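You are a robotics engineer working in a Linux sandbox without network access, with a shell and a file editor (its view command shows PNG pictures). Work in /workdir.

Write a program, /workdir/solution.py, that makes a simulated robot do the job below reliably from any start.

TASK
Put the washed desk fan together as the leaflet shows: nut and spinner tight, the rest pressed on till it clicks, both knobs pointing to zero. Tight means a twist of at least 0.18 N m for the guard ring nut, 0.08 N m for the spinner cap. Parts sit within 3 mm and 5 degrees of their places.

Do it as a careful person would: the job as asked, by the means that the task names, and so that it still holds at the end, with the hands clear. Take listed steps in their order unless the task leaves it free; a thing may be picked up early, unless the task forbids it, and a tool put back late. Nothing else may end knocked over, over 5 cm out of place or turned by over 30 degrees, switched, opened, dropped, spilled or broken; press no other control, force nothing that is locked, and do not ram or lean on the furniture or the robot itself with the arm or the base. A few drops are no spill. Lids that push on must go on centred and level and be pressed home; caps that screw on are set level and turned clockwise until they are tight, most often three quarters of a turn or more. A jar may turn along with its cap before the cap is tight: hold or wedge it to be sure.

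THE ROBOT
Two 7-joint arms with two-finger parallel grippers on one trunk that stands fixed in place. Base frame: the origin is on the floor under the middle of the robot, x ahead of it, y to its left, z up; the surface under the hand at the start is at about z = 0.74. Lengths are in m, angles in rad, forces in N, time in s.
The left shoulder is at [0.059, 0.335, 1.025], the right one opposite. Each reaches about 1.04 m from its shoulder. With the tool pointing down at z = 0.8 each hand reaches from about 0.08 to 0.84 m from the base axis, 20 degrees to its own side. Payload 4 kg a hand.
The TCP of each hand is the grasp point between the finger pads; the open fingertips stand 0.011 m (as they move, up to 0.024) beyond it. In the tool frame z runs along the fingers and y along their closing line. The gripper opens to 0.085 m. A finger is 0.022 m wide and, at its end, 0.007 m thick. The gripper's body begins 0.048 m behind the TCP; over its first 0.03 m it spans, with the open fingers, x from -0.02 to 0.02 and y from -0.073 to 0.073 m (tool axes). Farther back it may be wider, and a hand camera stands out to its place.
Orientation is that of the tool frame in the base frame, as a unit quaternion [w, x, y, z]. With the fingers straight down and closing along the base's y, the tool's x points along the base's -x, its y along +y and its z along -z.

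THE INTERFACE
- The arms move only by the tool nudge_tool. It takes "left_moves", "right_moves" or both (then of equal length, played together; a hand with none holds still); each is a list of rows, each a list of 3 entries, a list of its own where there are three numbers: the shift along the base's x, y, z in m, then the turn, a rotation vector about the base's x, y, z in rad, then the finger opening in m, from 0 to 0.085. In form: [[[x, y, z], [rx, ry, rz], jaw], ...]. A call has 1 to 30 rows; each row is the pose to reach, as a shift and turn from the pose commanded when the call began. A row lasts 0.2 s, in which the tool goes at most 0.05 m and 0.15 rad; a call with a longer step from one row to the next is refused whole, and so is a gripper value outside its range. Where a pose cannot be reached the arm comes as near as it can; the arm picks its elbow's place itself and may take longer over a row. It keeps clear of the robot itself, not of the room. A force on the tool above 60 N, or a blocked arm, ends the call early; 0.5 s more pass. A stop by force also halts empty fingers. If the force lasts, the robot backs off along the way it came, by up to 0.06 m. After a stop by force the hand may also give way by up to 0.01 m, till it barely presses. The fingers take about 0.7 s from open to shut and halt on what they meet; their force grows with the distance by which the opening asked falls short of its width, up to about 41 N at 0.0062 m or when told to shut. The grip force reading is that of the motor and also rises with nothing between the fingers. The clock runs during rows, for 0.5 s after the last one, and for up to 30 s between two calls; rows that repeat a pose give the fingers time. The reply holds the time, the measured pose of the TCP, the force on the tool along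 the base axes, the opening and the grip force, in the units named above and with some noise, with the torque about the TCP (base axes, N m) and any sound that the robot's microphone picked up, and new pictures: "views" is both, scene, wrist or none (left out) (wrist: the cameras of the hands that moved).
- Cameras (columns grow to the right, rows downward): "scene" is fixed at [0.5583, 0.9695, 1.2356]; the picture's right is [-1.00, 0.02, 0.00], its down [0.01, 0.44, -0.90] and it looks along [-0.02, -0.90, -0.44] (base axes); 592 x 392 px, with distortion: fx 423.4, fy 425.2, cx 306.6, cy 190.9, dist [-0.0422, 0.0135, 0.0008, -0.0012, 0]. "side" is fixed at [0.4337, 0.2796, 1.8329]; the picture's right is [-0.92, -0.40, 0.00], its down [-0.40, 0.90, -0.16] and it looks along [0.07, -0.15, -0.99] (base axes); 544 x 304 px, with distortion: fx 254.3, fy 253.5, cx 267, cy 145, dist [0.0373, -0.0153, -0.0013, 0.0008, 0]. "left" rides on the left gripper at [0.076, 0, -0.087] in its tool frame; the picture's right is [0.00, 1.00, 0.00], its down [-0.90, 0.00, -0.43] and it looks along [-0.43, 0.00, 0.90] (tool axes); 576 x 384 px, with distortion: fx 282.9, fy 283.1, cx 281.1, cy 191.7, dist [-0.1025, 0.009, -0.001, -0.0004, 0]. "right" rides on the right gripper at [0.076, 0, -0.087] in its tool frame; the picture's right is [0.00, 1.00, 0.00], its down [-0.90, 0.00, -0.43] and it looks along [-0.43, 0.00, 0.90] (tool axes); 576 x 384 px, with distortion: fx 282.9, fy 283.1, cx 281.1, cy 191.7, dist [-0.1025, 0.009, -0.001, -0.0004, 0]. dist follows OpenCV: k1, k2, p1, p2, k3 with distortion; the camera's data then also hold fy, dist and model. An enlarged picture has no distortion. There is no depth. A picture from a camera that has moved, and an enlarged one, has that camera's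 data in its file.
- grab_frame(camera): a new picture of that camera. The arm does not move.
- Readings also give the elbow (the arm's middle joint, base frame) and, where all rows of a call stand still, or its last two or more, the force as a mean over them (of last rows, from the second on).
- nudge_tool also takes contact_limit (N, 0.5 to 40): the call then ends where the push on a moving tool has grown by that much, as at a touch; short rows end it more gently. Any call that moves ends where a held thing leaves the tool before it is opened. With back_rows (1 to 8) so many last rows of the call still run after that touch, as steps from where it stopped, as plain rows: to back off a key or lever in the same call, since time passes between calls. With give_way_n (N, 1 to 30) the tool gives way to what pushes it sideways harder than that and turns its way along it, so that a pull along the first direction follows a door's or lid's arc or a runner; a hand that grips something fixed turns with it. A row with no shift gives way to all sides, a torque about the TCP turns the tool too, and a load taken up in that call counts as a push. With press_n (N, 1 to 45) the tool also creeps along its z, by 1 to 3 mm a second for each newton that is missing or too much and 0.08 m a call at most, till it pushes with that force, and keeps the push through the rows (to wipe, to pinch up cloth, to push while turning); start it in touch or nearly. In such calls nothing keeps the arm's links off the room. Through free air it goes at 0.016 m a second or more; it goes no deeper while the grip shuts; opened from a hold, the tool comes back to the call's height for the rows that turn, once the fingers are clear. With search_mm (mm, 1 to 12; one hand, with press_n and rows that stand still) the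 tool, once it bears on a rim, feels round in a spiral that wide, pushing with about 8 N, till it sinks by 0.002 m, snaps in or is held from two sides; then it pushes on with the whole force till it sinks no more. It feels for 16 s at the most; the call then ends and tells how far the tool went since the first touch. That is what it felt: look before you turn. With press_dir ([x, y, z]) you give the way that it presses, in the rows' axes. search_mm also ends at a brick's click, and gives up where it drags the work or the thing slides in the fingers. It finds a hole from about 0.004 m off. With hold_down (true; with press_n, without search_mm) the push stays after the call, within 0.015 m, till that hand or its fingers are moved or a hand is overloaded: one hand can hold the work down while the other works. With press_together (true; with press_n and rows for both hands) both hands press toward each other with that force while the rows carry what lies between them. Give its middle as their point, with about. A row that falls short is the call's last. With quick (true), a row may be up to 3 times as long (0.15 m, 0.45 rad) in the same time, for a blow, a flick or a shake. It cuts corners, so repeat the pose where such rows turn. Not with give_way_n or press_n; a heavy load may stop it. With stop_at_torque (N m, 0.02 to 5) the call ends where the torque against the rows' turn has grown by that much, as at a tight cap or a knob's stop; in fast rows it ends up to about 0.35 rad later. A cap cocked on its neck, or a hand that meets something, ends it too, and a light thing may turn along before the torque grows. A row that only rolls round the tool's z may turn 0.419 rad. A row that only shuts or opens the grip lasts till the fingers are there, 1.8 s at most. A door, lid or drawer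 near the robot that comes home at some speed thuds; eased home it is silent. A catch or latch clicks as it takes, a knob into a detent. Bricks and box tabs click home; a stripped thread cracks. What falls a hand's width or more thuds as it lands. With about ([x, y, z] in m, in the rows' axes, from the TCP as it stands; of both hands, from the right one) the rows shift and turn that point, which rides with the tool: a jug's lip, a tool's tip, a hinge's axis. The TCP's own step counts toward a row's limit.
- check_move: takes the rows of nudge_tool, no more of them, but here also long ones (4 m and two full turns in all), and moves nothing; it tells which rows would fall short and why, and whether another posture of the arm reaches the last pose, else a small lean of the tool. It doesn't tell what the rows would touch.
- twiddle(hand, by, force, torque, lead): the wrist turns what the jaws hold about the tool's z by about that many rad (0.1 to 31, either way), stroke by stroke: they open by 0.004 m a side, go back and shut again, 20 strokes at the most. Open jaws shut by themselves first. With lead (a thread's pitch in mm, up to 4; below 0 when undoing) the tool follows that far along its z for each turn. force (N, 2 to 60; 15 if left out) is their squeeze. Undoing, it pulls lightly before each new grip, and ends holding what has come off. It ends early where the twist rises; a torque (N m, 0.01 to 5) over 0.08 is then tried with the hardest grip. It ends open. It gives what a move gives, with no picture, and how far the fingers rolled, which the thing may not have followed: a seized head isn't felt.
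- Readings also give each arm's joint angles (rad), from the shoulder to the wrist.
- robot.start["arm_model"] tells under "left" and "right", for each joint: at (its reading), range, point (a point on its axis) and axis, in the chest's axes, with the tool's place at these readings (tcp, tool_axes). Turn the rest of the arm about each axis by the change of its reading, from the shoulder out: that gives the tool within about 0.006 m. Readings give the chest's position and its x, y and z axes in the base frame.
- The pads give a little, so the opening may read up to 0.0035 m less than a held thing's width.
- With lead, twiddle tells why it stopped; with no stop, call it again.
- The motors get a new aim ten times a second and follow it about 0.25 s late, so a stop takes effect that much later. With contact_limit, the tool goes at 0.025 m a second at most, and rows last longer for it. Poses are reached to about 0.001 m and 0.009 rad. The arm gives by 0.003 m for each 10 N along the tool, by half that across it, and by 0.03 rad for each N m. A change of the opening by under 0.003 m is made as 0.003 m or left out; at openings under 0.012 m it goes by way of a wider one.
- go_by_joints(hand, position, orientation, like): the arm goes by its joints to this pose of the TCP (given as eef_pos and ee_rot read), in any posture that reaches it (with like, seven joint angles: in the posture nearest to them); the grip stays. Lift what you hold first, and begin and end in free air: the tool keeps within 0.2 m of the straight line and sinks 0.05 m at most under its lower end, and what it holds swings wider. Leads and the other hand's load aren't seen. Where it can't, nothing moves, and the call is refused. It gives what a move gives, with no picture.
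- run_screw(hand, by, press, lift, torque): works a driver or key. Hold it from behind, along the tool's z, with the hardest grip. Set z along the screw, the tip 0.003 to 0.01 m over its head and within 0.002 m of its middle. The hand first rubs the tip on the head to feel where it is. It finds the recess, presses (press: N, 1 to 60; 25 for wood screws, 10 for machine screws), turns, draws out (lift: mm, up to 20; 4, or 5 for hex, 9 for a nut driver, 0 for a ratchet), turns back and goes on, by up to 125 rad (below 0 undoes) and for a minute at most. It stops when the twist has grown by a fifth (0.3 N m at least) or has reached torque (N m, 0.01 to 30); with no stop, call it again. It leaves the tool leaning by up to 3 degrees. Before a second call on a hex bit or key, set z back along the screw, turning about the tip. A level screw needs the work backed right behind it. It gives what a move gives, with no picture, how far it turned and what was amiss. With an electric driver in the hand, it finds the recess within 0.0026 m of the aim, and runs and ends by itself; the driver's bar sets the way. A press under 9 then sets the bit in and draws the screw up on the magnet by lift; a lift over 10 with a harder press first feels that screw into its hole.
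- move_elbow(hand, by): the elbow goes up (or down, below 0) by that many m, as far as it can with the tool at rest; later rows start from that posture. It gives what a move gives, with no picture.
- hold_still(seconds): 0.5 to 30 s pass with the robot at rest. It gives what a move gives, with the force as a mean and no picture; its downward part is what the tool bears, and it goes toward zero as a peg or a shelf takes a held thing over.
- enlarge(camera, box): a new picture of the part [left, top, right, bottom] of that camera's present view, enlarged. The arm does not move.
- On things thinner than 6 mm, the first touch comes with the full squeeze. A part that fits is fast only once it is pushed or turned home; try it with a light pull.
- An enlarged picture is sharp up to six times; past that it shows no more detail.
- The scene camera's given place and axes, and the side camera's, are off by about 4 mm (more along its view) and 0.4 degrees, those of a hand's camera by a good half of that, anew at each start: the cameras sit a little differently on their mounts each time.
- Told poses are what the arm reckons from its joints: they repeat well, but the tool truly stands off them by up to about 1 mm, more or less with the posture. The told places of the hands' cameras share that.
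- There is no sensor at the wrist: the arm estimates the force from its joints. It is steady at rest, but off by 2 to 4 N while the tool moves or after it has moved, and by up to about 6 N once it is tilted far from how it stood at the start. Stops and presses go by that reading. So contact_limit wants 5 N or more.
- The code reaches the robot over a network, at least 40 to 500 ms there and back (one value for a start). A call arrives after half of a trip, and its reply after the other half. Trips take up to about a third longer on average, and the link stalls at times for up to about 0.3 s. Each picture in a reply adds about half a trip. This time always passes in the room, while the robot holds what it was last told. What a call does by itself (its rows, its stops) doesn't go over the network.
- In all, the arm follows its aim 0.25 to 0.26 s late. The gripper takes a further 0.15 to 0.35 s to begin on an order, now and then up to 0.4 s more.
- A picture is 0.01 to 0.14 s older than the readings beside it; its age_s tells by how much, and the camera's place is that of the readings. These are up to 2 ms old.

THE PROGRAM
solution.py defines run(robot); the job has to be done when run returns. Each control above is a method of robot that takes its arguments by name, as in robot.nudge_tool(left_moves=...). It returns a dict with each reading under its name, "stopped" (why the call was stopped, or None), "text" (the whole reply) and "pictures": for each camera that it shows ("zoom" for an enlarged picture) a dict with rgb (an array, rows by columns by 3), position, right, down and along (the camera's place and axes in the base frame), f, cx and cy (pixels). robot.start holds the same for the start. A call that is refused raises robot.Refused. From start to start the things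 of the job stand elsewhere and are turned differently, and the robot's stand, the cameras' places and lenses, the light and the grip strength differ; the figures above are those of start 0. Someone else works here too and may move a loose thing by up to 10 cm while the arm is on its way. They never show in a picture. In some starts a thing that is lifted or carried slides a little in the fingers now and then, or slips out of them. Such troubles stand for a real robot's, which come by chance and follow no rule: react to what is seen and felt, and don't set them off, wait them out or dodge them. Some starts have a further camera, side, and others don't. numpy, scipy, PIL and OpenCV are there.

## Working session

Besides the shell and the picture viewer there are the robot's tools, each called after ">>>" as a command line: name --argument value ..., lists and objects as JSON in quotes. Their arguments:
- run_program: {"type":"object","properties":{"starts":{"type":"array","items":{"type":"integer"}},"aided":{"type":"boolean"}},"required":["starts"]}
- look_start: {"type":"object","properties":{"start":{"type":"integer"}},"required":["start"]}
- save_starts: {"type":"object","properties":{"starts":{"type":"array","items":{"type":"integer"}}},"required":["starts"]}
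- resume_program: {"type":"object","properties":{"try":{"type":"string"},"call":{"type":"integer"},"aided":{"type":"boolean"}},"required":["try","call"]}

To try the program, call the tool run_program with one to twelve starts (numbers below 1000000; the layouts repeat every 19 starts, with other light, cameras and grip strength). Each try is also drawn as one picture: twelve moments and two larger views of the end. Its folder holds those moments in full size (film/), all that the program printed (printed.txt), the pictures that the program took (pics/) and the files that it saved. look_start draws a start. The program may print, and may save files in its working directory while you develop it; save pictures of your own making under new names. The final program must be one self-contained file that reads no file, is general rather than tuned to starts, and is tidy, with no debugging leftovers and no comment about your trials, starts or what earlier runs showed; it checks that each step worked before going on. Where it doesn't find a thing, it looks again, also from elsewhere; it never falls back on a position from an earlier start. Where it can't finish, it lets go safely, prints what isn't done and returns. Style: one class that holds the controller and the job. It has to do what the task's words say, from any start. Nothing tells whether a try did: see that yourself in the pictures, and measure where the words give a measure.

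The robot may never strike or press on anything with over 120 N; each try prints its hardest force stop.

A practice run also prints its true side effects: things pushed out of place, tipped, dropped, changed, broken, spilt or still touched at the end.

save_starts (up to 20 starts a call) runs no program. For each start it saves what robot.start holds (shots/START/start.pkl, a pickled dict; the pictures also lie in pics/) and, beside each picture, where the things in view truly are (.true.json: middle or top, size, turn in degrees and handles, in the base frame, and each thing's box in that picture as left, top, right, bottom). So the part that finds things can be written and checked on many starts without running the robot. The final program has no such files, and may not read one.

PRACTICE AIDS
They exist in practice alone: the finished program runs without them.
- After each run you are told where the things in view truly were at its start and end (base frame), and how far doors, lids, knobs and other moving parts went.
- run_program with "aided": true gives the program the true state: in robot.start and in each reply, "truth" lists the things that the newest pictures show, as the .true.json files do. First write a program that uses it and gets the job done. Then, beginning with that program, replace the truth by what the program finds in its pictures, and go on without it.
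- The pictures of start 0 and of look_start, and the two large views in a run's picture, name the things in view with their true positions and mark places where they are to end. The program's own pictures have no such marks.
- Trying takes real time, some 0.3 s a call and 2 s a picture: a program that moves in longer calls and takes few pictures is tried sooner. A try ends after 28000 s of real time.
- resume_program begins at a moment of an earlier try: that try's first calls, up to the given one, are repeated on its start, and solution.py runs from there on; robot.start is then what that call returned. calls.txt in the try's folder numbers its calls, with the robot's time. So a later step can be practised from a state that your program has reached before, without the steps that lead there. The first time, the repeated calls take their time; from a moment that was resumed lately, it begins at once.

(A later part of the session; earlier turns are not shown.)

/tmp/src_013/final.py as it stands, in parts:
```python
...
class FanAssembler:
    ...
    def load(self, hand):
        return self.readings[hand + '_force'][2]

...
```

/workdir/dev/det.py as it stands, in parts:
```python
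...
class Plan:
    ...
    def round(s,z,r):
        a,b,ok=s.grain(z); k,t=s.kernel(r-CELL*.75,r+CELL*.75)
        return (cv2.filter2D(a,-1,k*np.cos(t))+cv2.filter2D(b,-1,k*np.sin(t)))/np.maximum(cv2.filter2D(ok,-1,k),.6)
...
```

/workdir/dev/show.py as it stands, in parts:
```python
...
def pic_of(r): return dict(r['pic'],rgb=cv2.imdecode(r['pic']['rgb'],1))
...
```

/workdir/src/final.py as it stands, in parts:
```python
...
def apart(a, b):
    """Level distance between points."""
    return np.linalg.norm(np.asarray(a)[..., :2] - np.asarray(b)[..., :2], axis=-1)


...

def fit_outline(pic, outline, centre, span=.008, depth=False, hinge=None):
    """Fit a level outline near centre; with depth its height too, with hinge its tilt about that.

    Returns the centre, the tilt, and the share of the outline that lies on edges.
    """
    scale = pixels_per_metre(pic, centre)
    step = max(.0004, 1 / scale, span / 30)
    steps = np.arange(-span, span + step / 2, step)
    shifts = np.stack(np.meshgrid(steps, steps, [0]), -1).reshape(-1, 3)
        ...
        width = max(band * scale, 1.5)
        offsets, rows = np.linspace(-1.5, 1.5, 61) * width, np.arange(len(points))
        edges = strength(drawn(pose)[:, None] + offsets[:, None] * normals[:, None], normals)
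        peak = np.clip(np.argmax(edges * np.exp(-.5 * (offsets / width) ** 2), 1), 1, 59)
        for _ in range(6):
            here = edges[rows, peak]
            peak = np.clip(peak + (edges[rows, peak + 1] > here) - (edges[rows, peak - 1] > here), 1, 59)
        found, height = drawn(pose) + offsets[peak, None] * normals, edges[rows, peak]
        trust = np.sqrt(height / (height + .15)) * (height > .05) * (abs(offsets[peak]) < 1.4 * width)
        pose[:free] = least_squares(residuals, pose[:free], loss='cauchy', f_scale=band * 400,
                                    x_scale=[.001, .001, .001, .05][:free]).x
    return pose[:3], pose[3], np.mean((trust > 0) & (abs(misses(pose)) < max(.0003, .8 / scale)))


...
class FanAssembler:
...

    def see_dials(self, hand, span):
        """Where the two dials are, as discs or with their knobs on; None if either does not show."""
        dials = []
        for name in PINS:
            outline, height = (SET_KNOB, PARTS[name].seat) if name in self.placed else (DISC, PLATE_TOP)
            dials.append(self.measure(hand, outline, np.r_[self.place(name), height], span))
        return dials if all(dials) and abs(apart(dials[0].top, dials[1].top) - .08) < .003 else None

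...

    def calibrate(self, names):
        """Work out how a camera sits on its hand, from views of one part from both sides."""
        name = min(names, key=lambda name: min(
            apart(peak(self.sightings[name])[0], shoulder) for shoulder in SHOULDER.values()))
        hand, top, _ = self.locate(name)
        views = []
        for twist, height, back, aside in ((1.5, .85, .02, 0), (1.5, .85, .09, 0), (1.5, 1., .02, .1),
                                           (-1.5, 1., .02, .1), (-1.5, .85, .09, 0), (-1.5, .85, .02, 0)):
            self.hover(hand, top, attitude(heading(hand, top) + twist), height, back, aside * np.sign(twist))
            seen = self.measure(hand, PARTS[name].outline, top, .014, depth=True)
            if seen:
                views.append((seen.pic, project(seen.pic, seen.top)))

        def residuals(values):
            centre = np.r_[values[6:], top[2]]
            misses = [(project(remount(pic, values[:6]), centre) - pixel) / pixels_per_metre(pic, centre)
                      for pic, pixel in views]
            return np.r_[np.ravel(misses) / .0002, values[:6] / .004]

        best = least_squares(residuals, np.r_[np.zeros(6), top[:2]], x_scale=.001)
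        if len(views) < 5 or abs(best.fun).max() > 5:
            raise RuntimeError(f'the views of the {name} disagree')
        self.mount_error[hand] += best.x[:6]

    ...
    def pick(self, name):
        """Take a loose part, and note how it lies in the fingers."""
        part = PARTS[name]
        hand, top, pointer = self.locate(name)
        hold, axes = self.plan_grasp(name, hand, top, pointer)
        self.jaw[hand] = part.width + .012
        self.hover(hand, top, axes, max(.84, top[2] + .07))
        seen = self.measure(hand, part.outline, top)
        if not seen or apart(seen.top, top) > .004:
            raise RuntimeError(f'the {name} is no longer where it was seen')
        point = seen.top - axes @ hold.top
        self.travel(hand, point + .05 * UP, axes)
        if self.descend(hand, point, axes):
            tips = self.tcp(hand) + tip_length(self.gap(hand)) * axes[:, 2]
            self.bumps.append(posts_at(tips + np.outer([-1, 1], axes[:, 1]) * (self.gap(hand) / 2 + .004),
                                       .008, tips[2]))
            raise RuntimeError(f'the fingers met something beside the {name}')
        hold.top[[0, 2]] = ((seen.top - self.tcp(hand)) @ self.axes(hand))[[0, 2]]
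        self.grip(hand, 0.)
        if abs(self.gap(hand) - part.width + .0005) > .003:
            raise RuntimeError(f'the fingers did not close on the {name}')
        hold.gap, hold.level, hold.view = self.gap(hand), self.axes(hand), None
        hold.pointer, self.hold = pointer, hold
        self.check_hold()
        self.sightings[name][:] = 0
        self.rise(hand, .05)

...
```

View /tmp/m.png

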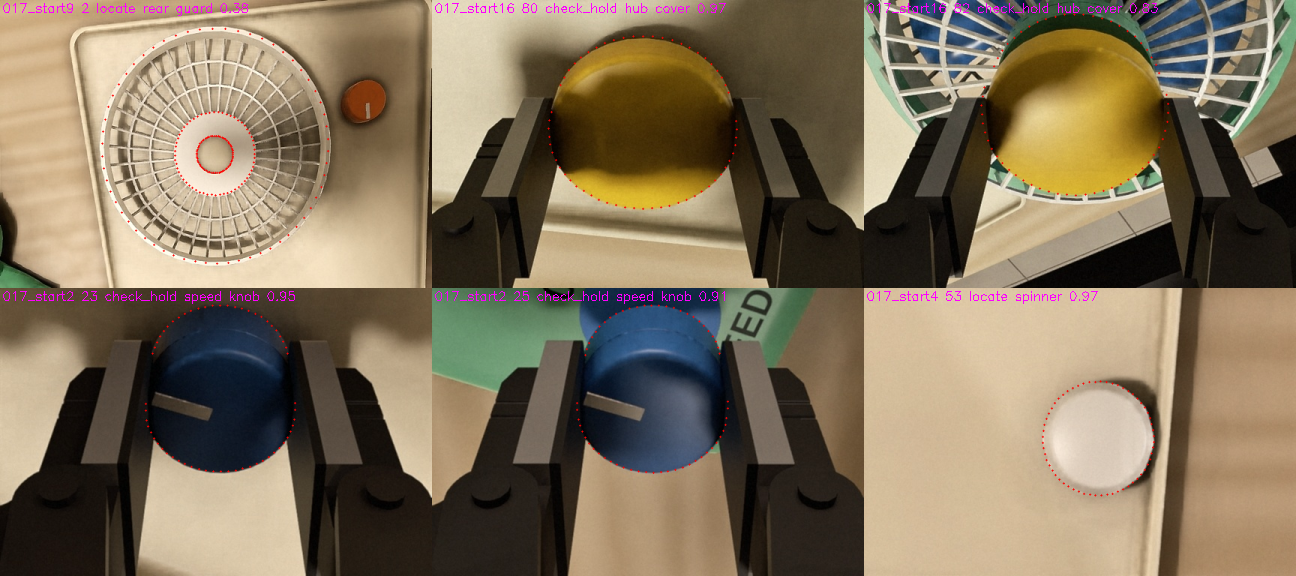

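```bash
cd /workdir && cat > /tmp/t.py <<'EOF'
import sys,glob,os,json; sys.path[:0]=['src','dev']
import final; from final import *; from show import rec,pic_of
import inspect as I
src=I.getsource(final.fit_outline)
fs={}
for th in (.05,.025):
    ns=dict(vars(final)); exec(src.replace('height > .05','height > %g'%th),ns); fs[th]=ns['fit_outline']
from collections import defaultdict
res=defaultdict(list); rng=np.random.default_rng(0)
for d in sorted(glob.glob('runs/01[57]*/rec.pkl')):
    R=rec(d.split('/')[1]); seen=set()
    for r in R:
        k=(r['who'],r['nm'])
        if k in seen or r['who'] in('calibrate','check_hold','see_dials','pick'): continue
        seen.add(k); pic=pic_of(r); rad=max(x for p in r['outline'] for x,_ in p)/1e3
        wrong=r['r'][0]+pic['right']*[1,1,0]*max(.012,.3*rad)*rng.choice([-1,1])
        res[k].append([f(pic,r['outline'],c,sp,**r['kw'])[2] for f in fs.values() for c,sp in((r['centre'],r['span']),(wrong,.004))])
for k,v in sorted(res.items()):
    v=np.array(v); print('%-28s n%2d  .05: true min %.2f med %.2f wrong max %.2f | .025: true min %.2f med %.2f wrong med %.2f max %.2f'%(' '.join(k),len(v),v[:,0].min(),np.median(v[:,0]),v[:,1].max(),v[:,2].min(),np.median(v[:,2]),np.median(v[:,3]),v[:,3].max()))
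EOF
time python3 /tmp/t.py
cat > /tmp/t2.py <<'EOF'
import glob,json,re,numpy as np
N={'rear guard': 'rear fan guard', 'ring nut': 'guard ring nut', 'rotor': 'fan rotor', 'spinner': 'spinner cap', 'front guard': 'front fan guard'}
for f in sorted(glob.glob('runs/01[57]*/log.txt')):
    n=int(re.search(r'start(\d+)',f)[1]); T={}
    for j in glob.glob('shots/%d/**/*.true.json'%n,recursive=True):
        t=json.load(open(j)); t=t['things'] if isinstance(t,dict) else t
        T.update({x['name']:x for x in t})
    for l in open(f):
        m=re.search(r'> pick (.*)',l)
        if m: cur=m[1].strip()
        m=re.search(r'fit\[\d+\] pick .*? \[(.*?)\]',l)
        if m:
            d=np.array(m[1].split(),float)[:2]-T[N.get(cur,cur)]['centre'][:2]
            if np.hypot(*d)>.004: print(f,cur,np.round(d,3))
EOF
python3 /tmp/t2.py; grep -c search_mm runs/01[57]*/log.txt | tr '\n' ' '
```

```text
find_fan boss                n 1  .05: true min 0.76 med 0.76 wrong max 0.42 | .025: true min 0.78 med 0.78 wrong med 0.48 max 0.48
find_fan ring nut            n 1  .05: true min 0.79 med 0.79 wrong max 0.31 | .025: true min 0.80 med 0.80 wrong med 0.39 max 0.39
find_fan rotor               n 2  .05: true min 0.97 med 0.97 wrong max 0.46 | .025: true min 0.97 med 0.97 wrong med 0.49 max 0.55
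find_fan spinner             n 1  .05: true min 1.00 med 1.00 wrong max 0.28 | .025: true min 1.00 med 1.00 wrong med 0.45 max 0.45
inspect front guard          n12  .05: true min 0.94 med 0.95 wrong max 0.41 | .025: true min 0.95 med 0.95 wrong med 0.42 max 0.45
inspect hub cover            n12  .05: true min 0.97 med 0.98 wrong max 0.48 | .025: true min 0.97 med 0.98 wrong med 0.47 max 0.53
inspect rear guard           n14  .05: true min 0.53 med 0.60 wrong max 0.25 | .025: true min 0.54 med 0.61 wrong med 0.22 max 0.26
inspect ring nut             n13  .05: true min 0.79 med 0.86 wrong max 0.42 | .025: true min 0.80 med 0.87 wrong med 0.42 max 0.49
inspect rotor                n13  .05: true min 0.82 med 0.90 wrong max 0.39 | .025: true min 0.82 med 0.90 wrong med 0.40 max 0.51
inspect setknob              n14  .05: true min 0.88 med 1.00 wrong max 0.52 | .025: true min 0.88 med 1.00 wrong med 0.42 max 0.60
inspect spinner              n12  .05: true min 1.00 med 1.00 wrong max 0.47 | .025: true min 1.00 med 1.00 wrong med 0.44 max 0.53
locate front guard           n12  .05: true min 0.67 med 0.73 wrong max 0.32 | .025: true min 0.67 med 0.73 wrong med 0.36 max 0.44
locate hub cover             n12  .05: true min 0.91 med 0.96 wrong max 0.72 | .025: true min 0.91 med 0.96 wrong med 0.46 max 0.76
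locate rear guard            n16  .05: true min 0.35 med 0.96 wrong max 0.19 | .025: true min 0.35 med 0.96 wrong med 0.19 max 0.24
locate ring nut              n14  .05: true min 0.80 med 0.95 wrong max 0.38 | .025: true min 0.80 med 0.95 wrong med 0.36 max 0.45
locate rotor                 n15  .05: true min 0.63 med 0.98 wrong max 0.32 | .025: true min 0.63 med 0.98 wrong med 0.37 max 0.47
locate speed knob            n15  .05: true min 0.99 med 1.00 wrong max 0.59 | .025: true min 0.99 med 1.00 wrong med 0.33 max 0.61
locate spinner               n13  .05: true min 0.93 med 0.98 wrong max 0.65 | .025: true min 0.94 med 0.99 wrong med 0.23 max 0.69
shift_base boss              n 6  .05: true min 0.79 med 0.86 wrong max 0.35 | .025: true min 0.79 med 0.88 wrong med 0.42 max 0.50
sight_place boss             n14  .05: true min 0.72 med 0.81 wrong max 0.31 | .025: true min 0.74 med 0.82 wrong med 0.36 max 0.43
sight_place disc             n15  .05: true min 1.00 med 1.00 wrong max 0.30 | .025: true min 1.00 med 1.00 wrong med 0.34 max 0.49
sight_place front guard      n12  .05: true min 0.72 med 0.85 wrong max 0.38 | .025: true min 0.71 med 0.85 wrong med 0.41 max 0.47
sight_place ring nut         n13  .05: true min 0.80 med 0.84 wrong max 0.34 | .025: true min 0.81 med 0.84 wrong med 0.30 max 0.38
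sight_place rotor            n12  .05: true min 0.83 med 0.90 wrong max 0.37 | .025: true min 0.83 med 0.90 wrong med 0.39 max 0.47
sight_place spinner          n12  .05: true min 0.68 med 0.87 wrong max 0.44 | .025: true min 0.68 med 0.87 wrong med 0.46 max 0.62
runs/017_start10/log.txt spinner [-0.009  0.054]
runs/017_start16/log.txt rear guard [-0.003  0.007]
runs/017_start16/log.txt rear guard [-0.005  0.011]
runs/017_start2/log.txt front guard [0.001 0.005]
runs/017_start4/log.txt spinner [ 0.004 -0.   ]
runs/017_start4/log.txt spinner [ 0.006 -0.001]
runs/017_start4/log.txt spinner [0.008 0.   ]
runs/015_start0/log.txt:0 runs/015_start1/log.txt:1 runs/015_start3/log.txt:0 runs/015_start5/log.txt:0 runs/015_start6/log.txt:0 runs/015_start8/log.txt:0 runs/017_start10/log.txt:0 runs/017_start11/log.txt:1 runs/017_start12/log.txt:0 runs/017_start13/log.txt:2 runs/017_start15/log.txt:0 runs/017_start16/log.txt:1 runs/017_start2/log.txt:0 runs/017_start4/log.txt:0 runs/017_start7/log.txt:0 runs/017_start9/log.txt:0 
real	0m39.642s
user	0m37.689s
sys	0m3.499s
```

```bash
cd /workdir && cat > /tmp/t.py <<'EOF'
import sys,glob,os,json; sys.path[:0]=['src','dev']
from final import *; from show import rec,pic_of
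from collections import defaultdict
res=defaultdict(list)
for d in sorted(glob.glob('runs/01[57]*/rec.pkl')):
    R=rec(d.split('/')[1]); seen=set()
    for r in R:
        k=(r['who'],r['nm'])
        if k in seen or r['who'] in('calibrate','check_hold') or r['kw'].get('depth'): continue
        seen.add(k); pic=pic_of(r)
        top,_,sh=fit_outline(pic,r['outline'],r['centre'],r['span'],depth=True)
        ray=top-pic['position']; p=top+ray*(r['centre'][2]-top[2])/ray[2]
        res[k].append([r['r'][2],sh,apart(p,r['r'][0])*1e3,(top[2]-r['centre'][2])*1e3])
for k,v in sorted(res.items()):
    v=np.array(v); print('%-28s n%2d  share min %.2f -> %.2f  shift med %.2f max %.2f  dz %.1f..%.1f'%(' '.join(k),len(v),v[:,0].min(),v[:,1].min(),np.median(v[:,2]),v[:,2].max(),v[:,3].min(),v[:,3].max()))
EOF
python3 /tmp/t.py; grep -B7 -A2 search_mm runs/017_start1[13]/log.txt runs/015_start1/log.txt | grep -E "fit|search|proud|limit': 7" | cut -c1-250
```

```text
find_fan boss                n 1  share min 0.78 -> 0.77  shift med 0.04 max 0.04  dz 1.8..1.8
find_fan ring nut            n 1  share min 0.76 -> 0.95  shift med 0.68 max 0.68  dz -7.0..-7.0
find_fan rotor               n 2  share min 0.99 -> 0.99  shift med 0.02 max 0.03  dz 0.5..0.6
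find_fan spinner             n 1  share min 1.00 -> 1.00  shift med 0.01 max 0.01  dz 1.9..1.9
inspect setknob              n14  share min 0.83 -> 1.00  shift med 0.10 max 0.21  dz 1.7..3.6
locate front guard           n12  share min 0.66 -> 0.84  shift med 0.30 max 0.65  dz -4.3..-3.1
locate hub cover             n12  share min 0.95 -> 0.90  shift med 0.08 max 0.43  dz -1.3..5.2
locate rear guard            n16  share min 0.38 -> 0.97  shift med 0.03 max 0.42  dz -1.2..6.1
locate ring nut              n14  share min 0.90 -> 0.93  shift med 0.08 max 0.23  dz -7.7..1.4
locate rotor                 n15  share min 0.62 -> 0.97  shift med 0.07 max 0.15  dz -5.2..8.5
locate speed knob            n15  share min 0.93 -> 1.00  shift med 0.13 max 0.23  dz -5.6..-2.4
locate spinner               n13  share min 0.97 -> 0.90  shift med 0.02 max 0.06  dz -1.4..2.8
pick front guard             n12  share min 0.61 -> 0.94  shift med 0.37 max 0.54  dz -3.0..-2.0
pick hub cover               n12  share min 0.96 -> 0.95  shift med 0.11 max 0.33  dz -1.2..1.9
pick rear guard              n14  share min 0.76 -> 0.82  shift med 0.02 max 0.11  dz -0.3..1.5
pick ring nut                n14  share min 0.95 -> 0.92  shift med 0.04 max 0.09  dz -0.7..1.0
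pick rotor                   n13  share min 0.96 -> 0.94  shift med 0.07 max 0.13  dz -1.4..0.0
pick speed knob              n15  share min 0.62 -> 0.99  shift med 0.18 max 0.33  dz -3.7..-0.9
pick spinner                 n13  share min 0.97 -> 0.96  shift med 0.02 max 0.04  dz -1.4..1.4
see_dials disc               n16  share min 0.76 -> 1.00  shift med 0.05 max 0.32  dz -3.2..6.5
see_dials setknob            n 1  share min 1.00 -> 1.00  shift med 0.08 max 0.08  dz 3.3..3.3
shift_base boss              n 6  share min 0.72 -> 0.86  shift med 0.04 max 0.06  dz 2.0..3.7
sight_place boss             n14  share min 0.69 -> 0.84  shift med 0.08 max 0.13  dz 2.4..4.1
sight_place disc             n15  share min 1.00 -> 1.00  shift med 0.03 max 0.12  dz 0.8..3.2
sight_place front guard      n12  share min 0.68 -> 0.93  shift med 0.14 max 0.48  dz -2.6..-0.9
sight_place ring nut         n13  share min 0.81 -> 0.80  shift med 0.03 max 0.06  dz -2.1..-0.2
sight_place rotor            n12  share min 0.75 -> 0.80  shift med 0.09 max 0.29  dz -0.6..2.4
sight_place spinner          n12  share min 0.63 -> 0.97  shift med 0.18 max 0.49  dz -3.9..-1.1
runs/017_start11/log.txt- 381.1 #228     fit[42] check_hold ring nut [ 0.6156 -0.0263  0.9129] d [-0.1 -0.5 -1.5] tilt -0.034 share 0.84
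runs/017_start11/log.txt- 386.3 #232       . left [ 0.6157 -0.0248  0.911 ] F [1.2, 0.4, 0.0] Tz 0.09 gap 0.0454 q7 -0.241 {'contact_limit': 7}  STOP stopped in row 2 (left hand): the force on the tool changed by as much as was asked; the commanded p
runs/017_start11/log.txt: 389.0 #233       . left [ 0.6154 -0.0245  0.9034] F [1.0, -0.2, -0.2] Tz 0.06 gap 0.0454 q7 -0.246 {'press_n': 10, 'search_mm': 3, 'press_dir': [0, 0, -1]}  STOP stopped in row 4 (left hand): it sank and bears again, or is h
runs/017_start11/log.txt- 389.0 #233   proud -0.0 off [0.1 0.9]
runs/017_start13/log.txt- 419.2 #234     fit[44] check_hold ring nut [ 0.6285 -0.0263  0.9129] d [ 0.1  0.3 -1.3] tilt -0.036 share 0.85
runs/017_start13/log.txt- 425.2 #238       . left [ 0.6302 -0.0275  0.9144] F [-1.4, -1.2, 0.5] Tz -0.25 gap 0.0452 q7 -0.248 {'contact_limit': 7}  STOP stopped in row 2 (left hand): the force on the tool changed by as much as was asked; the commande
runs/017_start13/log.txt: 443.2 #239       . left [ 0.6265 -0.0292  0.9029] F [7.4, -4.2, 6.7] Tz -0.08 gap 0.0448 q7 -0.274 {'press_n': 10, 'search_mm': 3, 'press_dir': [0, 0, -1]}  
runs/017_start13/log.txt- 443.2 #239   proud -0.7 off [-2.  -2.7]
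runs/017_start13/log.txt- 740.7 #315     fit[54] check_hold rotor [ 0.6266 -0.03    0.9707] d [ 0.1  0.5 -0. ] tilt 0.031 share 0.89
runs/017_start13/log.txt- 746.6 #319       . right [ 0.6242 -0.032   0.9724] F [-1.2, -2.0, 0.1] Tz 0.02 gap 0.0352 q7 0.068 {'contact_limit': 7}  STOP stopped in row 1 (right hand): the force on the tool changed by as much as was asked; the commande
runs/017_start13/log.txt: 751.7 #320       . right [ 0.627  -0.0302  0.9343] F [-0.6, -1.0, -0.3] Tz -0.01 gap 0.0352 q7 0.059 {'press_n': 10, 'search_mm': 3, 'press_dir': [0, 0, -1]}  STOP stopped in row 4 (right hand): it sank and bears again, or i
runs/017_start13/log.txt- 751.7 #320   proud 3.9 off [2.6 2.1]
runs/015_start1/log.txt- 433.1 #219     fit[42] check_hold ring nut [0.5499 0.1318 0.9134] d [ 0.3 -0.  -0.8] tilt -0.027 share 0.82
runs/015_start1/log.txt- 439.9 #223       . left [0.5504 0.1311 0.9118] F [0.6, -1.0, -0.4] Tz 0.25 gap 0.0448 q7 -0.073 {'contact_limit': 7}  STOP stopped in row 1 (left hand): the force on the tool changed by as much as was asked; the commanded pos
runs/015_start1/log.txt: 443.6 #224       . left [0.5495 0.1316 0.9042] F [0.8, -0.8, 1.0] Tz 0.04 gap 0.0448 q7 -0.075 {'press_n': 10, 'search_mm': 3, 'press_dir': [0, 0, -1]}  STOP stopped in row 4 (left hand): it sank and bears again, or is held f
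runs/015_start1/log.txt- 443.6 #224   proud 0.4 off [-0.8  0.3]
```

```bash
cd /workdir && ls && cat build.sh && cat src/a_head.py
```

```text
base.py
build.sh
dev
exp1.py
mont.py
pics
runs
shots
show.py
solution.py
src
start0
truth.py
vis0.py
#!/bin/bash
cd /workdir
cat src/a_head.py src/b_class.py > src/final.py
if [ "$1" = final ]; then cp src/final.py solution.py; else cat src/final.py src/dev_hooks.py $2 > solution.py; fi
python3 -c "import solution" && wc -l solution.py
"""Put the desk fan together in the order of its leaflet, seeing with the two hand cameras.

Lengths are in m, angles in rad, forces in N, all in the robot's base frame. A part's position is
the middle of its top. A hand's bearing is the direction in which its camera stands out, its lean
swings the fingers toward the camera's side, and its twist is the bearing as seen from the shoulder.
"""
from functools import lru_cache
from itertools import product
from types import SimpleNamespace

import cv2
import numpy as np
from scipy.optimize import least_squares
from scipy.spatial.transform import Rotation

UP = np.array([0., 0., 1.])
TABLE, TRAY_FLOOR, TRAY_RIM = .740, .744, .751
TRAY_HALF = np.array([.158, .128])
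CELL = .002
GRID = np.stack(np.meshgrid(np.arange(.2, .9, CELL), np.arange(-.66, .72, CELL), indexing='ij'), -1)

SIDE = {'left': 1, 'right': -1}
SHOULDER = {hand: np.array([.06, .33 * side, 1.025]) for hand, side in SIDE.items()}
WRIST, REACH, MOST_TWIST, OPEN = .3095, .722, 2.5, .085
CAMERA = np.array([.0755, 0, -.087])
CAMERA_AXES = np.array([[0, -.9026, -.4305], [1, 0, 0], [0, -.4305, .9026]])

# The base, measured from the motor's axis; its y runs from the knobs' edge toward the motor.
PLATE, PLATE_TOP, BOSS_TOP, SHAFT_TOP = np.array([[-.0775, -.13], [.0775, .07]]), .770, .888, .930
PITCH = .001
PINS = {'speed knob': (-.04, -.095), 'timer knob': (.04, -.095)}

# An outline is a list of profiles, each a list of (radius, height over the top) in mm.
DISC = [[(16., 0)]]
SET_KNOB = [[(13., 0), (13.6, -.5), (13.75, -1.5), (16., -17)]]
BOSS = [[(13.3, 0)], [(7., 4)], [(3., 42)]]
KNOB = dict(height=.017, radius=.014, width=.0277, tips=.004, entry=.796, rest=.787, seat=.787,
            fix='press', outline=[[(13., 0), (13.6, -.5), (13.75, -1.5), (13.85, -16.5)]])

# In the leaflet's order. The fingertips grip `tips` over a part's underside, at `offset` from its
# axis. Its top stands at `entry` as it meets its mate, at `rest` once on it, and at `seat` when home.
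PARTS = {name: SimpleNamespace(**{'offset': 0, 'aside': 0, **spec}) for name, spec in {
    'speed knob': KNOB,
    'timer knob': KNOB,
    'rear guard': dict(height=.036, radius=.08, width=.004, tips=.025, offset=.0785, entry=.924,
                       rest=.906, seat=.906, fix='lay',
                       outline=[[(14.2, -33.1)], [(31.4, -33.1)], [(79.85, 0)]]),
    'ring nut': dict(height=.014, radius=.023, width=.0458, tips=.003, entry=.902, rest=.893,
                     seat=.887, fix='screw', torque=.2, outline=[[(22.9, 0), (22.9, -14)], [(13.8, 0)]]),
    'rotor': dict(height=.028, radius=.065, width=.038, tips=.019, aside=.1, entry=.958, rest=.920,
                  seat=.920, fix='lay', outline=[[(19., 0)], [(3.25, 0)]]),
    'spinner': dict(height=.016, radius=.014, width=.0278, tips=.003, entry=.946, rest=.939,
                    seat=.936, fix='screw', torque=.125, outline=[[(12., -.3), (14.03, -4.5), (14., -16)]]),
    'front guard': dict(height=.055, radius=.084, width=.0482, tips=.0465, aside=.1, entry=.961, rest=.9545,
                        seat=.9545, fix='press', outline=[[(24.1, 0)], [(18.15, 0)]]),
    'hub cover': dict(height=.018, radius=.024, width=.0476, tips=.009, entry=.9725, rest=.966,
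                      seat=.966, fix='press', outline=[[(23.65, -2), (23.65, -11.5)]]),
}.items()}


# Geometry

def wrap(angle):
    return (angle + np.pi) % (2 * np.pi) - np.pi


def spin(vector):
    return Rotation.from_rotvec(vector).as_matrix()


def turn_of(matrix):
    return Rotation.from_matrix(matrix).as_rotvec()


def about_z(angle):
    cos, sin = np.cos(angle), np.sin(angle)
    return np.array([[cos, -sin, 0], [sin, cos, 0], [0, 0, 1]])


def direction(vector):
    return np.arctan2(vector[1], vector[0])


def apart(a, b):
    """Level distance between points."""
    return np.linalg.norm(np.asarray(a)[..., :2] - np.asarray(b)[..., :2], axis=-1)


def spokes(count):
    angles = np.arange(count) * 2 * np.pi / count
    return np.c_[np.cos(angles), np.sin(angles), np.zeros(count)]


def attitude(bearing, lean=0.):
    return about_z(bearing) @ spin([0, -lean, 0]) @ np.diag([1., -1., -1.])


def bearing_of(axes):
    return direction(axes[:, 1]) + np.pi / 2


def heading(hand, point):
    return direction(np.asarray(point)[:2] - SHOULDER[hand][:2])


def twist_of(hand, point, axes):
    return wrap(bearing_of(axes) - heading(hand, point))


def within_reach(hand, point, axes):
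    """The point itself, or the nearest one at its height that the tool reaches in this attitude."""
    wrist = point - WRIST * axes[:, 2] - SHOULDER[hand]
    most = np.sqrt(REACH ** 2 - wrist[2] ** 2)
    return point - wrist * [1, 1, 0] * max(0., 1 - most / np.hypot(*wrist[:2]))


def strain(hand, point, axes):
    """How awkward a pose is for the arm; infinite if it is out of reach."""
    twist = abs(twist_of(hand, point, axes))
    stretch = np.linalg.norm(point - WRIST * axes[:, 2] - SHOULDER[hand])
    if twist > MOST_TWIST or stretch > REACH:
        return np.inf
    return .3 * twist + 3 * max(0, twist - 1.8) + 30 * max(0, stretch - REACH + .03)


def tip_length(gap):
    """How far the fingertips stand beyond the TCP at this opening."""
    return np.sqrt(.05715 ** 2 - (gap / 2 - .00538) ** 2) - .0324


def hand_points(opening, gap):
    """Corners of the fingers, body and camera in the tool frame, while closing down to gap."""
    points = [(x, side * y, tip_length(gap) - height)
              for side, x, height in product((-1, 1), (-.011, 0, .011), (0, .006, .012, .025, .05))
              for y in (gap / 2, opening / 2 + .003, opening / 2 + .008 + .45 * height)]
    points += [(x, side * min(.073, opening / 2 + .04), -.048) for x in (-.02, .02) for side in (-1, 1)]
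    points += list(product((.055, .1), (-.03, 0, .03), (-.07,)))
    return np.vstack([points] + [spokes(12) * .043 - back * UP for back in (.078, .105, .135, .17)])


def clearance(points, posts):
    """Least gap between the points and upright posts, given as rows of x, y, radius and top."""
    posts = posts[apart(posts, points.mean(0)) < posts[:, 2] + .2]
    beside = apart(points[:, None], posts) - posts[:, 2]
    return np.maximum(beside, points[:, 2:] - posts[:, 3]).min(initial=.1)


def rectangle(corners, centre, angle):
    """Points along the edge of a rectangle that is turned about its origin and set at centre."""
    (x0, y0), (x1, y1) = corners
    ends = np.array([(x0, y0), (x1, y0), (x1, y1), (x0, y1), (x0, y0)])
    edge = np.vstack([np.linspace(a, b, int(apart(a, b) / .006)) for a, b in zip(ends, ends[1:])])
    return centre + edge @ about_z(angle)[:2, :2].T


def inside(points, corners, centre, angle, margin=0.):
    local = (np.asarray(points)[..., :2] - centre) @ about_z(angle)[:2, :2]
    return ((local > corners[0] - margin) & (local < corners[1] + margin)).all(-1)


def posts_at(spots, radius, top):
    spots = np.atleast_2d(spots)[:, :2]
    return np.c_[spots, np.full(len(spots), radius), np.full(len(spots), top)]


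# Pictures

def project(pic, points):
    rays = points - pic['position']
    depth = np.maximum(rays @ pic['along'], 1e-3)
    u, v = rays @ pic['right'] / depth, rays @ pic['down'] / depth
    if 'dist' in pic:
        k1, k2, p1, p2, k3 = pic['dist']
        r2 = u * u + v * v
        k = 1 + r2 * (k1 + r2 * (k2 + r2 * k3))
        u, v = (u * k + 2 * p1 * u * v + p2 * (r2 + 2 * u * u),
                v * k + p1 * (r2 + 2 * v * v) + 2 * p2 * u * v)
    return np.stack([pic['cx'] + pic['f'] * u, pic['cy'] + pic.get('fy', pic['f']) * v], -1)


def remount(pic, error):
    """The picture with its camera shifted and turned by a mounting error, in the camera's axes."""
    axes = np.column_stack([pic['right'], pic['down'], pic['along']])
    right, down, along = (axes @ spin(error[3:])).T
    return dict(pic, position=pic['position'] + axes @ error[:3], right=right, down=down, along=along)


def pixels_per_metre(pic, point):
    return pic['f'] / ((point - pic['position']) @ pic['along'])


def tones(rgb):
    """Blue against red, green against both, and lightness, on a log scale."""
    red, green, blue = np.moveaxis(np.log(rgb.astype(np.float32) + 8), -1, 0)
    return np.dstack([blue - red, green - (red + blue) / 2, (red + green + blue) / 3])


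def weighted(image):
    return image * np.float32([2.5, 3.5, .8])


def sample(image, pixels):
    pixels = pixels.astype(np.float32)
    return cv2.remap(image, pixels[..., 0], pixels[..., 1], cv2.INTER_LINEAR)


def ramp(value, zero, one):
    return np.clip((value - zero) / (one - zero), 0, 1)


# Measuring round things in enlarged pictures

def contour(pic, outline, centre, count):
    """Points of an outline's silhouette about its centre, and their outward normals in the picture."""
    out, eye = spokes(count), pic['position'] - centre
    points = []
    for profile in outline:
        radius, height = np.array(profile).T / 1000
        widest = np.argmax((radius - (out @ eye)[:, None]) / (eye[2] - height), 1)
        points.append(out * radius[widest, None] + np.outer(height[widest], UP))
    points, out = np.vstack(points), np.tile(out, (len(outline), 1))
    along = project(pic, centre + points + 1e-4 * np.cross(UP, out)) - project(pic, centre + points)
    return points, np.c_[-along[:, 1], along[:, 0]] / np.linalg.norm(along, axis=1)[:, None]


def edge_finder(pic, blur):
    """A function that tells, for rows of pixels, how strong an edge across each row's normal is."""
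    image = cv2.GaussianBlur(weighted(tones(pic['rgb'])), (0, 0), blur) * (blur * 1.25)
    slopes = cv2.Sobel(image, -1, 1, 0, ksize=1), cv2.Sobel(image, -1, 0, 1, ksize=1)

    def strength(pixels, normals):
        gx, gy = (sample(slope, pixels) for slope in slopes)
        nx, ny = normals.T[:, :, None, None]
        return np.maximum(np.linalg.norm(gx * nx + gy * ny, axis=-1)
                          - np.linalg.norm(gx * ny - gy * nx, axis=-1), 0)
    return strength


def fit_outline(pic, outline, centre, span=.008, depth=False, hinge=None):
    """Fit a level outline near centre; with depth its height too, with hinge its tilt about that.

    Returns the centre, the tilt, and the share of the outline that lies on edges.
    """
    scale = pixels_per_metre(pic, centre)
    step = max(.0004, 1 / scale, span / 30)
    steps = np.arange(-span, span + step / 2, step)
    shifts = np.stack(np.meshgrid(steps, steps, [0]), -1).reshape(-1, 3)
    points, normals = contour(pic, outline, centre, 72)
    edges = edge_finder(pic, max(1, .6 * step * scale))(
        project(pic, (centre + points)[:, None] + shifts), normals)
    guess = np.r_[centre + shifts[np.argmax((edges / (edges + .2)).mean(0))], 0]
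    free = 4 if hinge is not None else 3 if depth else 2
    pose, strength = guess.copy(), edge_finder(pic, 1.5)

    def drawn(values):
        tilted = points if hinge is None else points @ spin(hinge * values[3]).T
        return project(pic, values[:3] + tilted)

    def misses(values):
        return ((drawn(values) - found) * normals).sum(1) / scale

    def residuals(values):
        values = np.r_[values, pose[free:]]
        return np.r_[1000 * trust * misses(values), (values - guess) * [1, 1, 3, .5]]

    for band in (.0012, .0007, .0004, .0003):
        points, normals = contour(pic, outline, pose[:3], 120)
        width = max(band * scale, 1.5)
        offsets, rows = np.linspace(-1.5, 1.5, 61) * width, np.arange(len(points))
        edges = strength(drawn(pose)[:, None] + offsets[:, None] * normals[:, None], normals)
        peak = np.clip(np.argmax(edges * np.exp(-.5 * (offsets / width) ** 2), 1), 1, 59)
        for _ in range(6):
            here = edges[rows, peak]
            peak = np.clip(peak + (edges[rows, peak + 1] > here) - (edges[rows, peak - 1] > here), 1, 59)
        found, height = drawn(pose) + offsets[peak, None] * normals, edges[rows, peak]
        trust = np.sqrt(height / (height + .15)) * (height > .05) * (abs(offsets[peak]) < 1.4 * width)
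        pose[:free] = least_squares(residuals, pose[:free], loss='cauchy', f_scale=band * 400,
                                    x_scale=[.001, .001, .001, .05][:free]).x
    return pose[:3], pose[3], np.mean((trust > 0) & (abs(misses(pose)) < max(.0003, .8 / scale)))


def pointer_angle(pic, centre):
    """Direction of the white bar on a knob, or None if it does not show."""
    whiteness = np.log(cv2.GaussianBlur(pic['rgb'].min(-1).astype(np.float32), (0, 0), 1) + 8)
    out, radii = spokes(360), np.linspace(.0045, .0115, 15)
    strips = [sample(whiteness, project(pic, centre + radii[:, None, None] * out + aside * np.cross(UP, out)))
              for aside in (-.0005, .0005, -.0022, .0022)]
    ridge = (np.minimum(*strips[:2]) - np.maximum(*strips[2:])).mean(0)
    if ridge.max() < .08:
        return None
    angle, across = direction(np.maximum(ridge - ridge.max() / 2, 0) @ out), np.linspace(-.0024, .0024, 97)
    along, aside = about_z(angle).T[:2]
    slope = np.gradient(sample(whiteness, project(
        pic, centre + radii[:, None, None] * along + across[:, None] * aside)), axis=1)
    edges = [np.maximum(sign * slope - .4 * (sign * slope).max(1, keepdims=True), 1e-9) for sign in (1, -1)]
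    middle = sum(edge @ across / edge.sum(1) for edge in edges) / 2
    return angle + np.median((middle[7:] - middle[:-7]) / (radii[7] - radii[0]))


# Finding things in wide pictures

def plan_view(pic):
    """A function that lays the picture on the grid at a height: tones against the table's, and a mask."""
    image = cv2.GaussianBlur(tones(pic['rgb']), (0, 0), .7)

    @lru_cache(None)
    def layer(height):
        points = np.dstack([GRID, np.full(GRID.shape[:2], height)])
        pixels, rays = project(pic, points), points - pic['position']
        u, v = np.moveaxis(pixels, -1, 0)
        past_fingers = (v < 226) | ((v < 340) & (abs(u - 283) < 80))
        ahead = rays @ pic['along'] > .55 * np.linalg.norm(rays, axis=-1)
        return sample(image, pixels), np.float32((u > 1) & (u < 574) & (v > 1) & past_fingers & ahead)

    colours, shown = layer(.745)
    ground = colours[(shown > 0) & (GRID[..., 0] > .35) & (GRID[..., 0] < .8)]
    neutral = np.median(ground[ground[:, 2] >= np.percentile(ground[:, 2], 35)], 0)
    return lambda height: (layer(height)[0] - neutral, layer(height)[1])


def annulus(inner, outer):
    """An averaging kernel on the grid, and each of its cells' doubled direction."""
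    cells = np.arange(-int(outer / CELL) - 1, int(outer / CELL) + 2) * CELL
    x, y = np.meshgrid(cells, cells, indexing='ij')
    radius = np.hypot(x, y)
    kernel = ramp(radius, inner - CELL / 2, inner + CELL / 2) * ramp(radius, outer + CELL / 2, outer - CELL / 2)
    return np.float32(kernel / kernel.sum()), np.float32(2 * np.arctan2(y, x))


def grain(view, height):
    """Cosine and sine of the edges' doubled direction on the grid, and where they are known."""
    colours, shown = view(height)
    gx, gy = np.gradient(weighted(colours), axis=(0, 1))
    shown = cv2.erode(shown, np.ones((3, 3)))
    weight = shown / ((gx * gx + gy * gy).sum(-1) + .03 ** 2)
    return (gx * gx - gy * gy).sum(-1) * weight, (2 * gx * gy).sum(-1) * weight, shown


HUES = {
    'blue': lambda b, g, l: ramp(b, .3, .5) * ramp(g, .2, .12),
    'green': lambda b, g, l: ramp(g, .08, .16) * ramp(b, 0, .12),
    'orange': lambda b, g, l: ramp(b, -.22, -.4) * ramp(g + .25 * b, .03, -.03),
    'yellow': lambda b, g, l: ramp(b, -.2, -.35) * ramp(g + .25 * b, 0, .05),
    'plain': lambda b, g, l: (ramp(b, .3, .18) * ramp(b, -.45, -.3) * ramp(abs(g), .12, .07)
                              * ramp(l, -1.5, -1.1)),
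    'vivid': lambda b, g, l: np.max([ramp(b, .4, .55), ramp(b, -.3, -.45), ramp(g, .08, .16)], 0),
    'cool': lambda b, g, l: b,
    'light': lambda b, g, l: l,
}


def likeness(view, name):
    """For each cell of the grid, how much the picture looks like the thing standing there (0 to 1)."""
    def mean(hue, height, inner, outer, unseen=0.):
        (colours, shown), (kernel, _) = view(height), annulus(inner, outer)
        total = cv2.filter2D(np.float32(HUES[hue](*np.moveaxis(colours, -1, 0))) * shown, -1, kernel)
        share = cv2.filter2D(shown, -1, kernel)
        return np.where(share > .55, total / np.maximum(share, .1), unseen)

    def circle(height, radius):
        cos, sin, shown = grain(view, height)
        kernel, angle = annulus(radius - .75 * CELL, radius + .75 * CELL)
        match = cv2.filter2D(cos, -1, kernel * np.cos(angle)) + cv2.filter2D(sin, -1, kernel * np.sin(angle))
        return ramp(match / np.maximum(cv2.filter2D(shown, -1, kernel), .6), 0, .9)

    hue = 'blue' if 'speed' in name else 'orange'
    if 'knob' in name:
        return (mean(hue, .755, 0, .011) * ramp(mean(hue, .755, .021, .028, 1), .2, .05)
                * ramp(mean('green', .755, .019, .026), .7, .3) * circle(.755, .014))
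    if 'disc' in name:
        return mean(hue, .77, .005, .014) * mean('green', .77, .019, .026) * circle(.77, .016)
    if name == 'rear guard':
        return (np.sqrt(circle(.78, .079) * (circle(.747, .031) + circle(.747, .014)) / 2)
                * ramp(mean('light', .747, .017, .028) - mean('light', .755, .04, .07), -.1, .1)
                * ramp(mean('vivid', .76, 0, .08), .2, .05))
    if name == 'ring nut':
        return (ramp(mean('cool', .758, .015, .021) - mean('cool', .745, .03, .036, 9), 0, .08)
                * ramp(mean('light', .745, .03, .036) - mean('light', .751, .013, .023), -.2, .05)
                * np.sqrt(circle(.758, .023) * circle(.758, .014))
                * ramp(mean('vivid', .752, 0, .024), .3, .1))
    if name == 'rotor':
        return (ramp(mean('blue', .76, .02, .055), .3, .6) * (1 - mean('blue', .755, .072, .085))
                * (circle(.772, .019) + circle(.772, .003) + circle(.758, .064)) / 2.2)
    if name == 'spinner':
        return (ramp(mean('cool', .758, 0, .01) - mean('cool', .745, .02, .026, 9), .02, .1)
                * ramp(mean('light', .758, 0, .01) - mean('light', .745, .02, .026), -.2, .05)
                * ramp(mean('vivid', .752, 0, .024), .25, .05) * mean('plain', .745, .02, .026)
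                * circle(.755, .014))
    if name == 'front guard':
        return (mean('green', .799, 0, .022) * ramp(mean('green', .785, .034, .06), .6, .25)
                * (circle(.799, .024) + circle(.752, .084)) / 1.8)
    if name == 'hub cover':
        return mean('yellow', .757, 0, .021) * (1 - mean('yellow', .757, .031, .038)) * circle(.757, .024)
    return circle(.905, .08) * ramp(mean('vivid', .77, 0, .07), .1, .3)


def peak(scores):
    """The best spot on the grid and its score."""
    cell = np.unravel_index(scores.argmax(), scores.shape)
    return GRID[cell], scores[cell]


def find_trays(views):
    """Centre and turn of each rectangle with a tray's size."""
    cos, sin, shown = np.sum([grain(view, .75) for view in views], 0)
    cos, sin = cos / np.maximum(shown, 1), sin / np.maximum(shown, 1)
    size, (long, wide) = cos.shape[::-1], np.int_(np.round(TRAY_HALF / CELL))
    best, turns = np.zeros_like(cos), np.zeros_like(cos)
    for angle in np.radians(np.arange(-45, 46)):
        warp = cv2.getRotationMatrix2D((size[0] / 2, size[1] / 2), -np.degrees(angle), 1)
        across = cv2.warpAffine(np.float32(cos * np.cos(2 * angle) + sin * np.sin(2 * angle)), warp, size)
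        ends, sides = cv2.blur(across, (115, 3)), cv2.blur(-across, (3, 145))
        edges = [np.roll(ends, long, 0), np.roll(ends, -long, 0), np.roll(sides, wide, 1), np.roll(sides, -wide, 1)]
        match = cv2.warpAffine(np.prod(np.maximum(edges, .02), 0) ** .25, warp, size,
                               flags=cv2.INTER_LINEAR | cv2.WARP_INVERSE_MAP)
        turns[match > best] = angle
        best = np.maximum(best, match)
    trays = []
    while len(trays) < 2 and best.max() > .45:
        centre, _ = peak(best)
        trays.append((centre, float(turns.flat[best.argmax()])))
        best[apart(GRID, centre) < .25] = 0
    return trays
```

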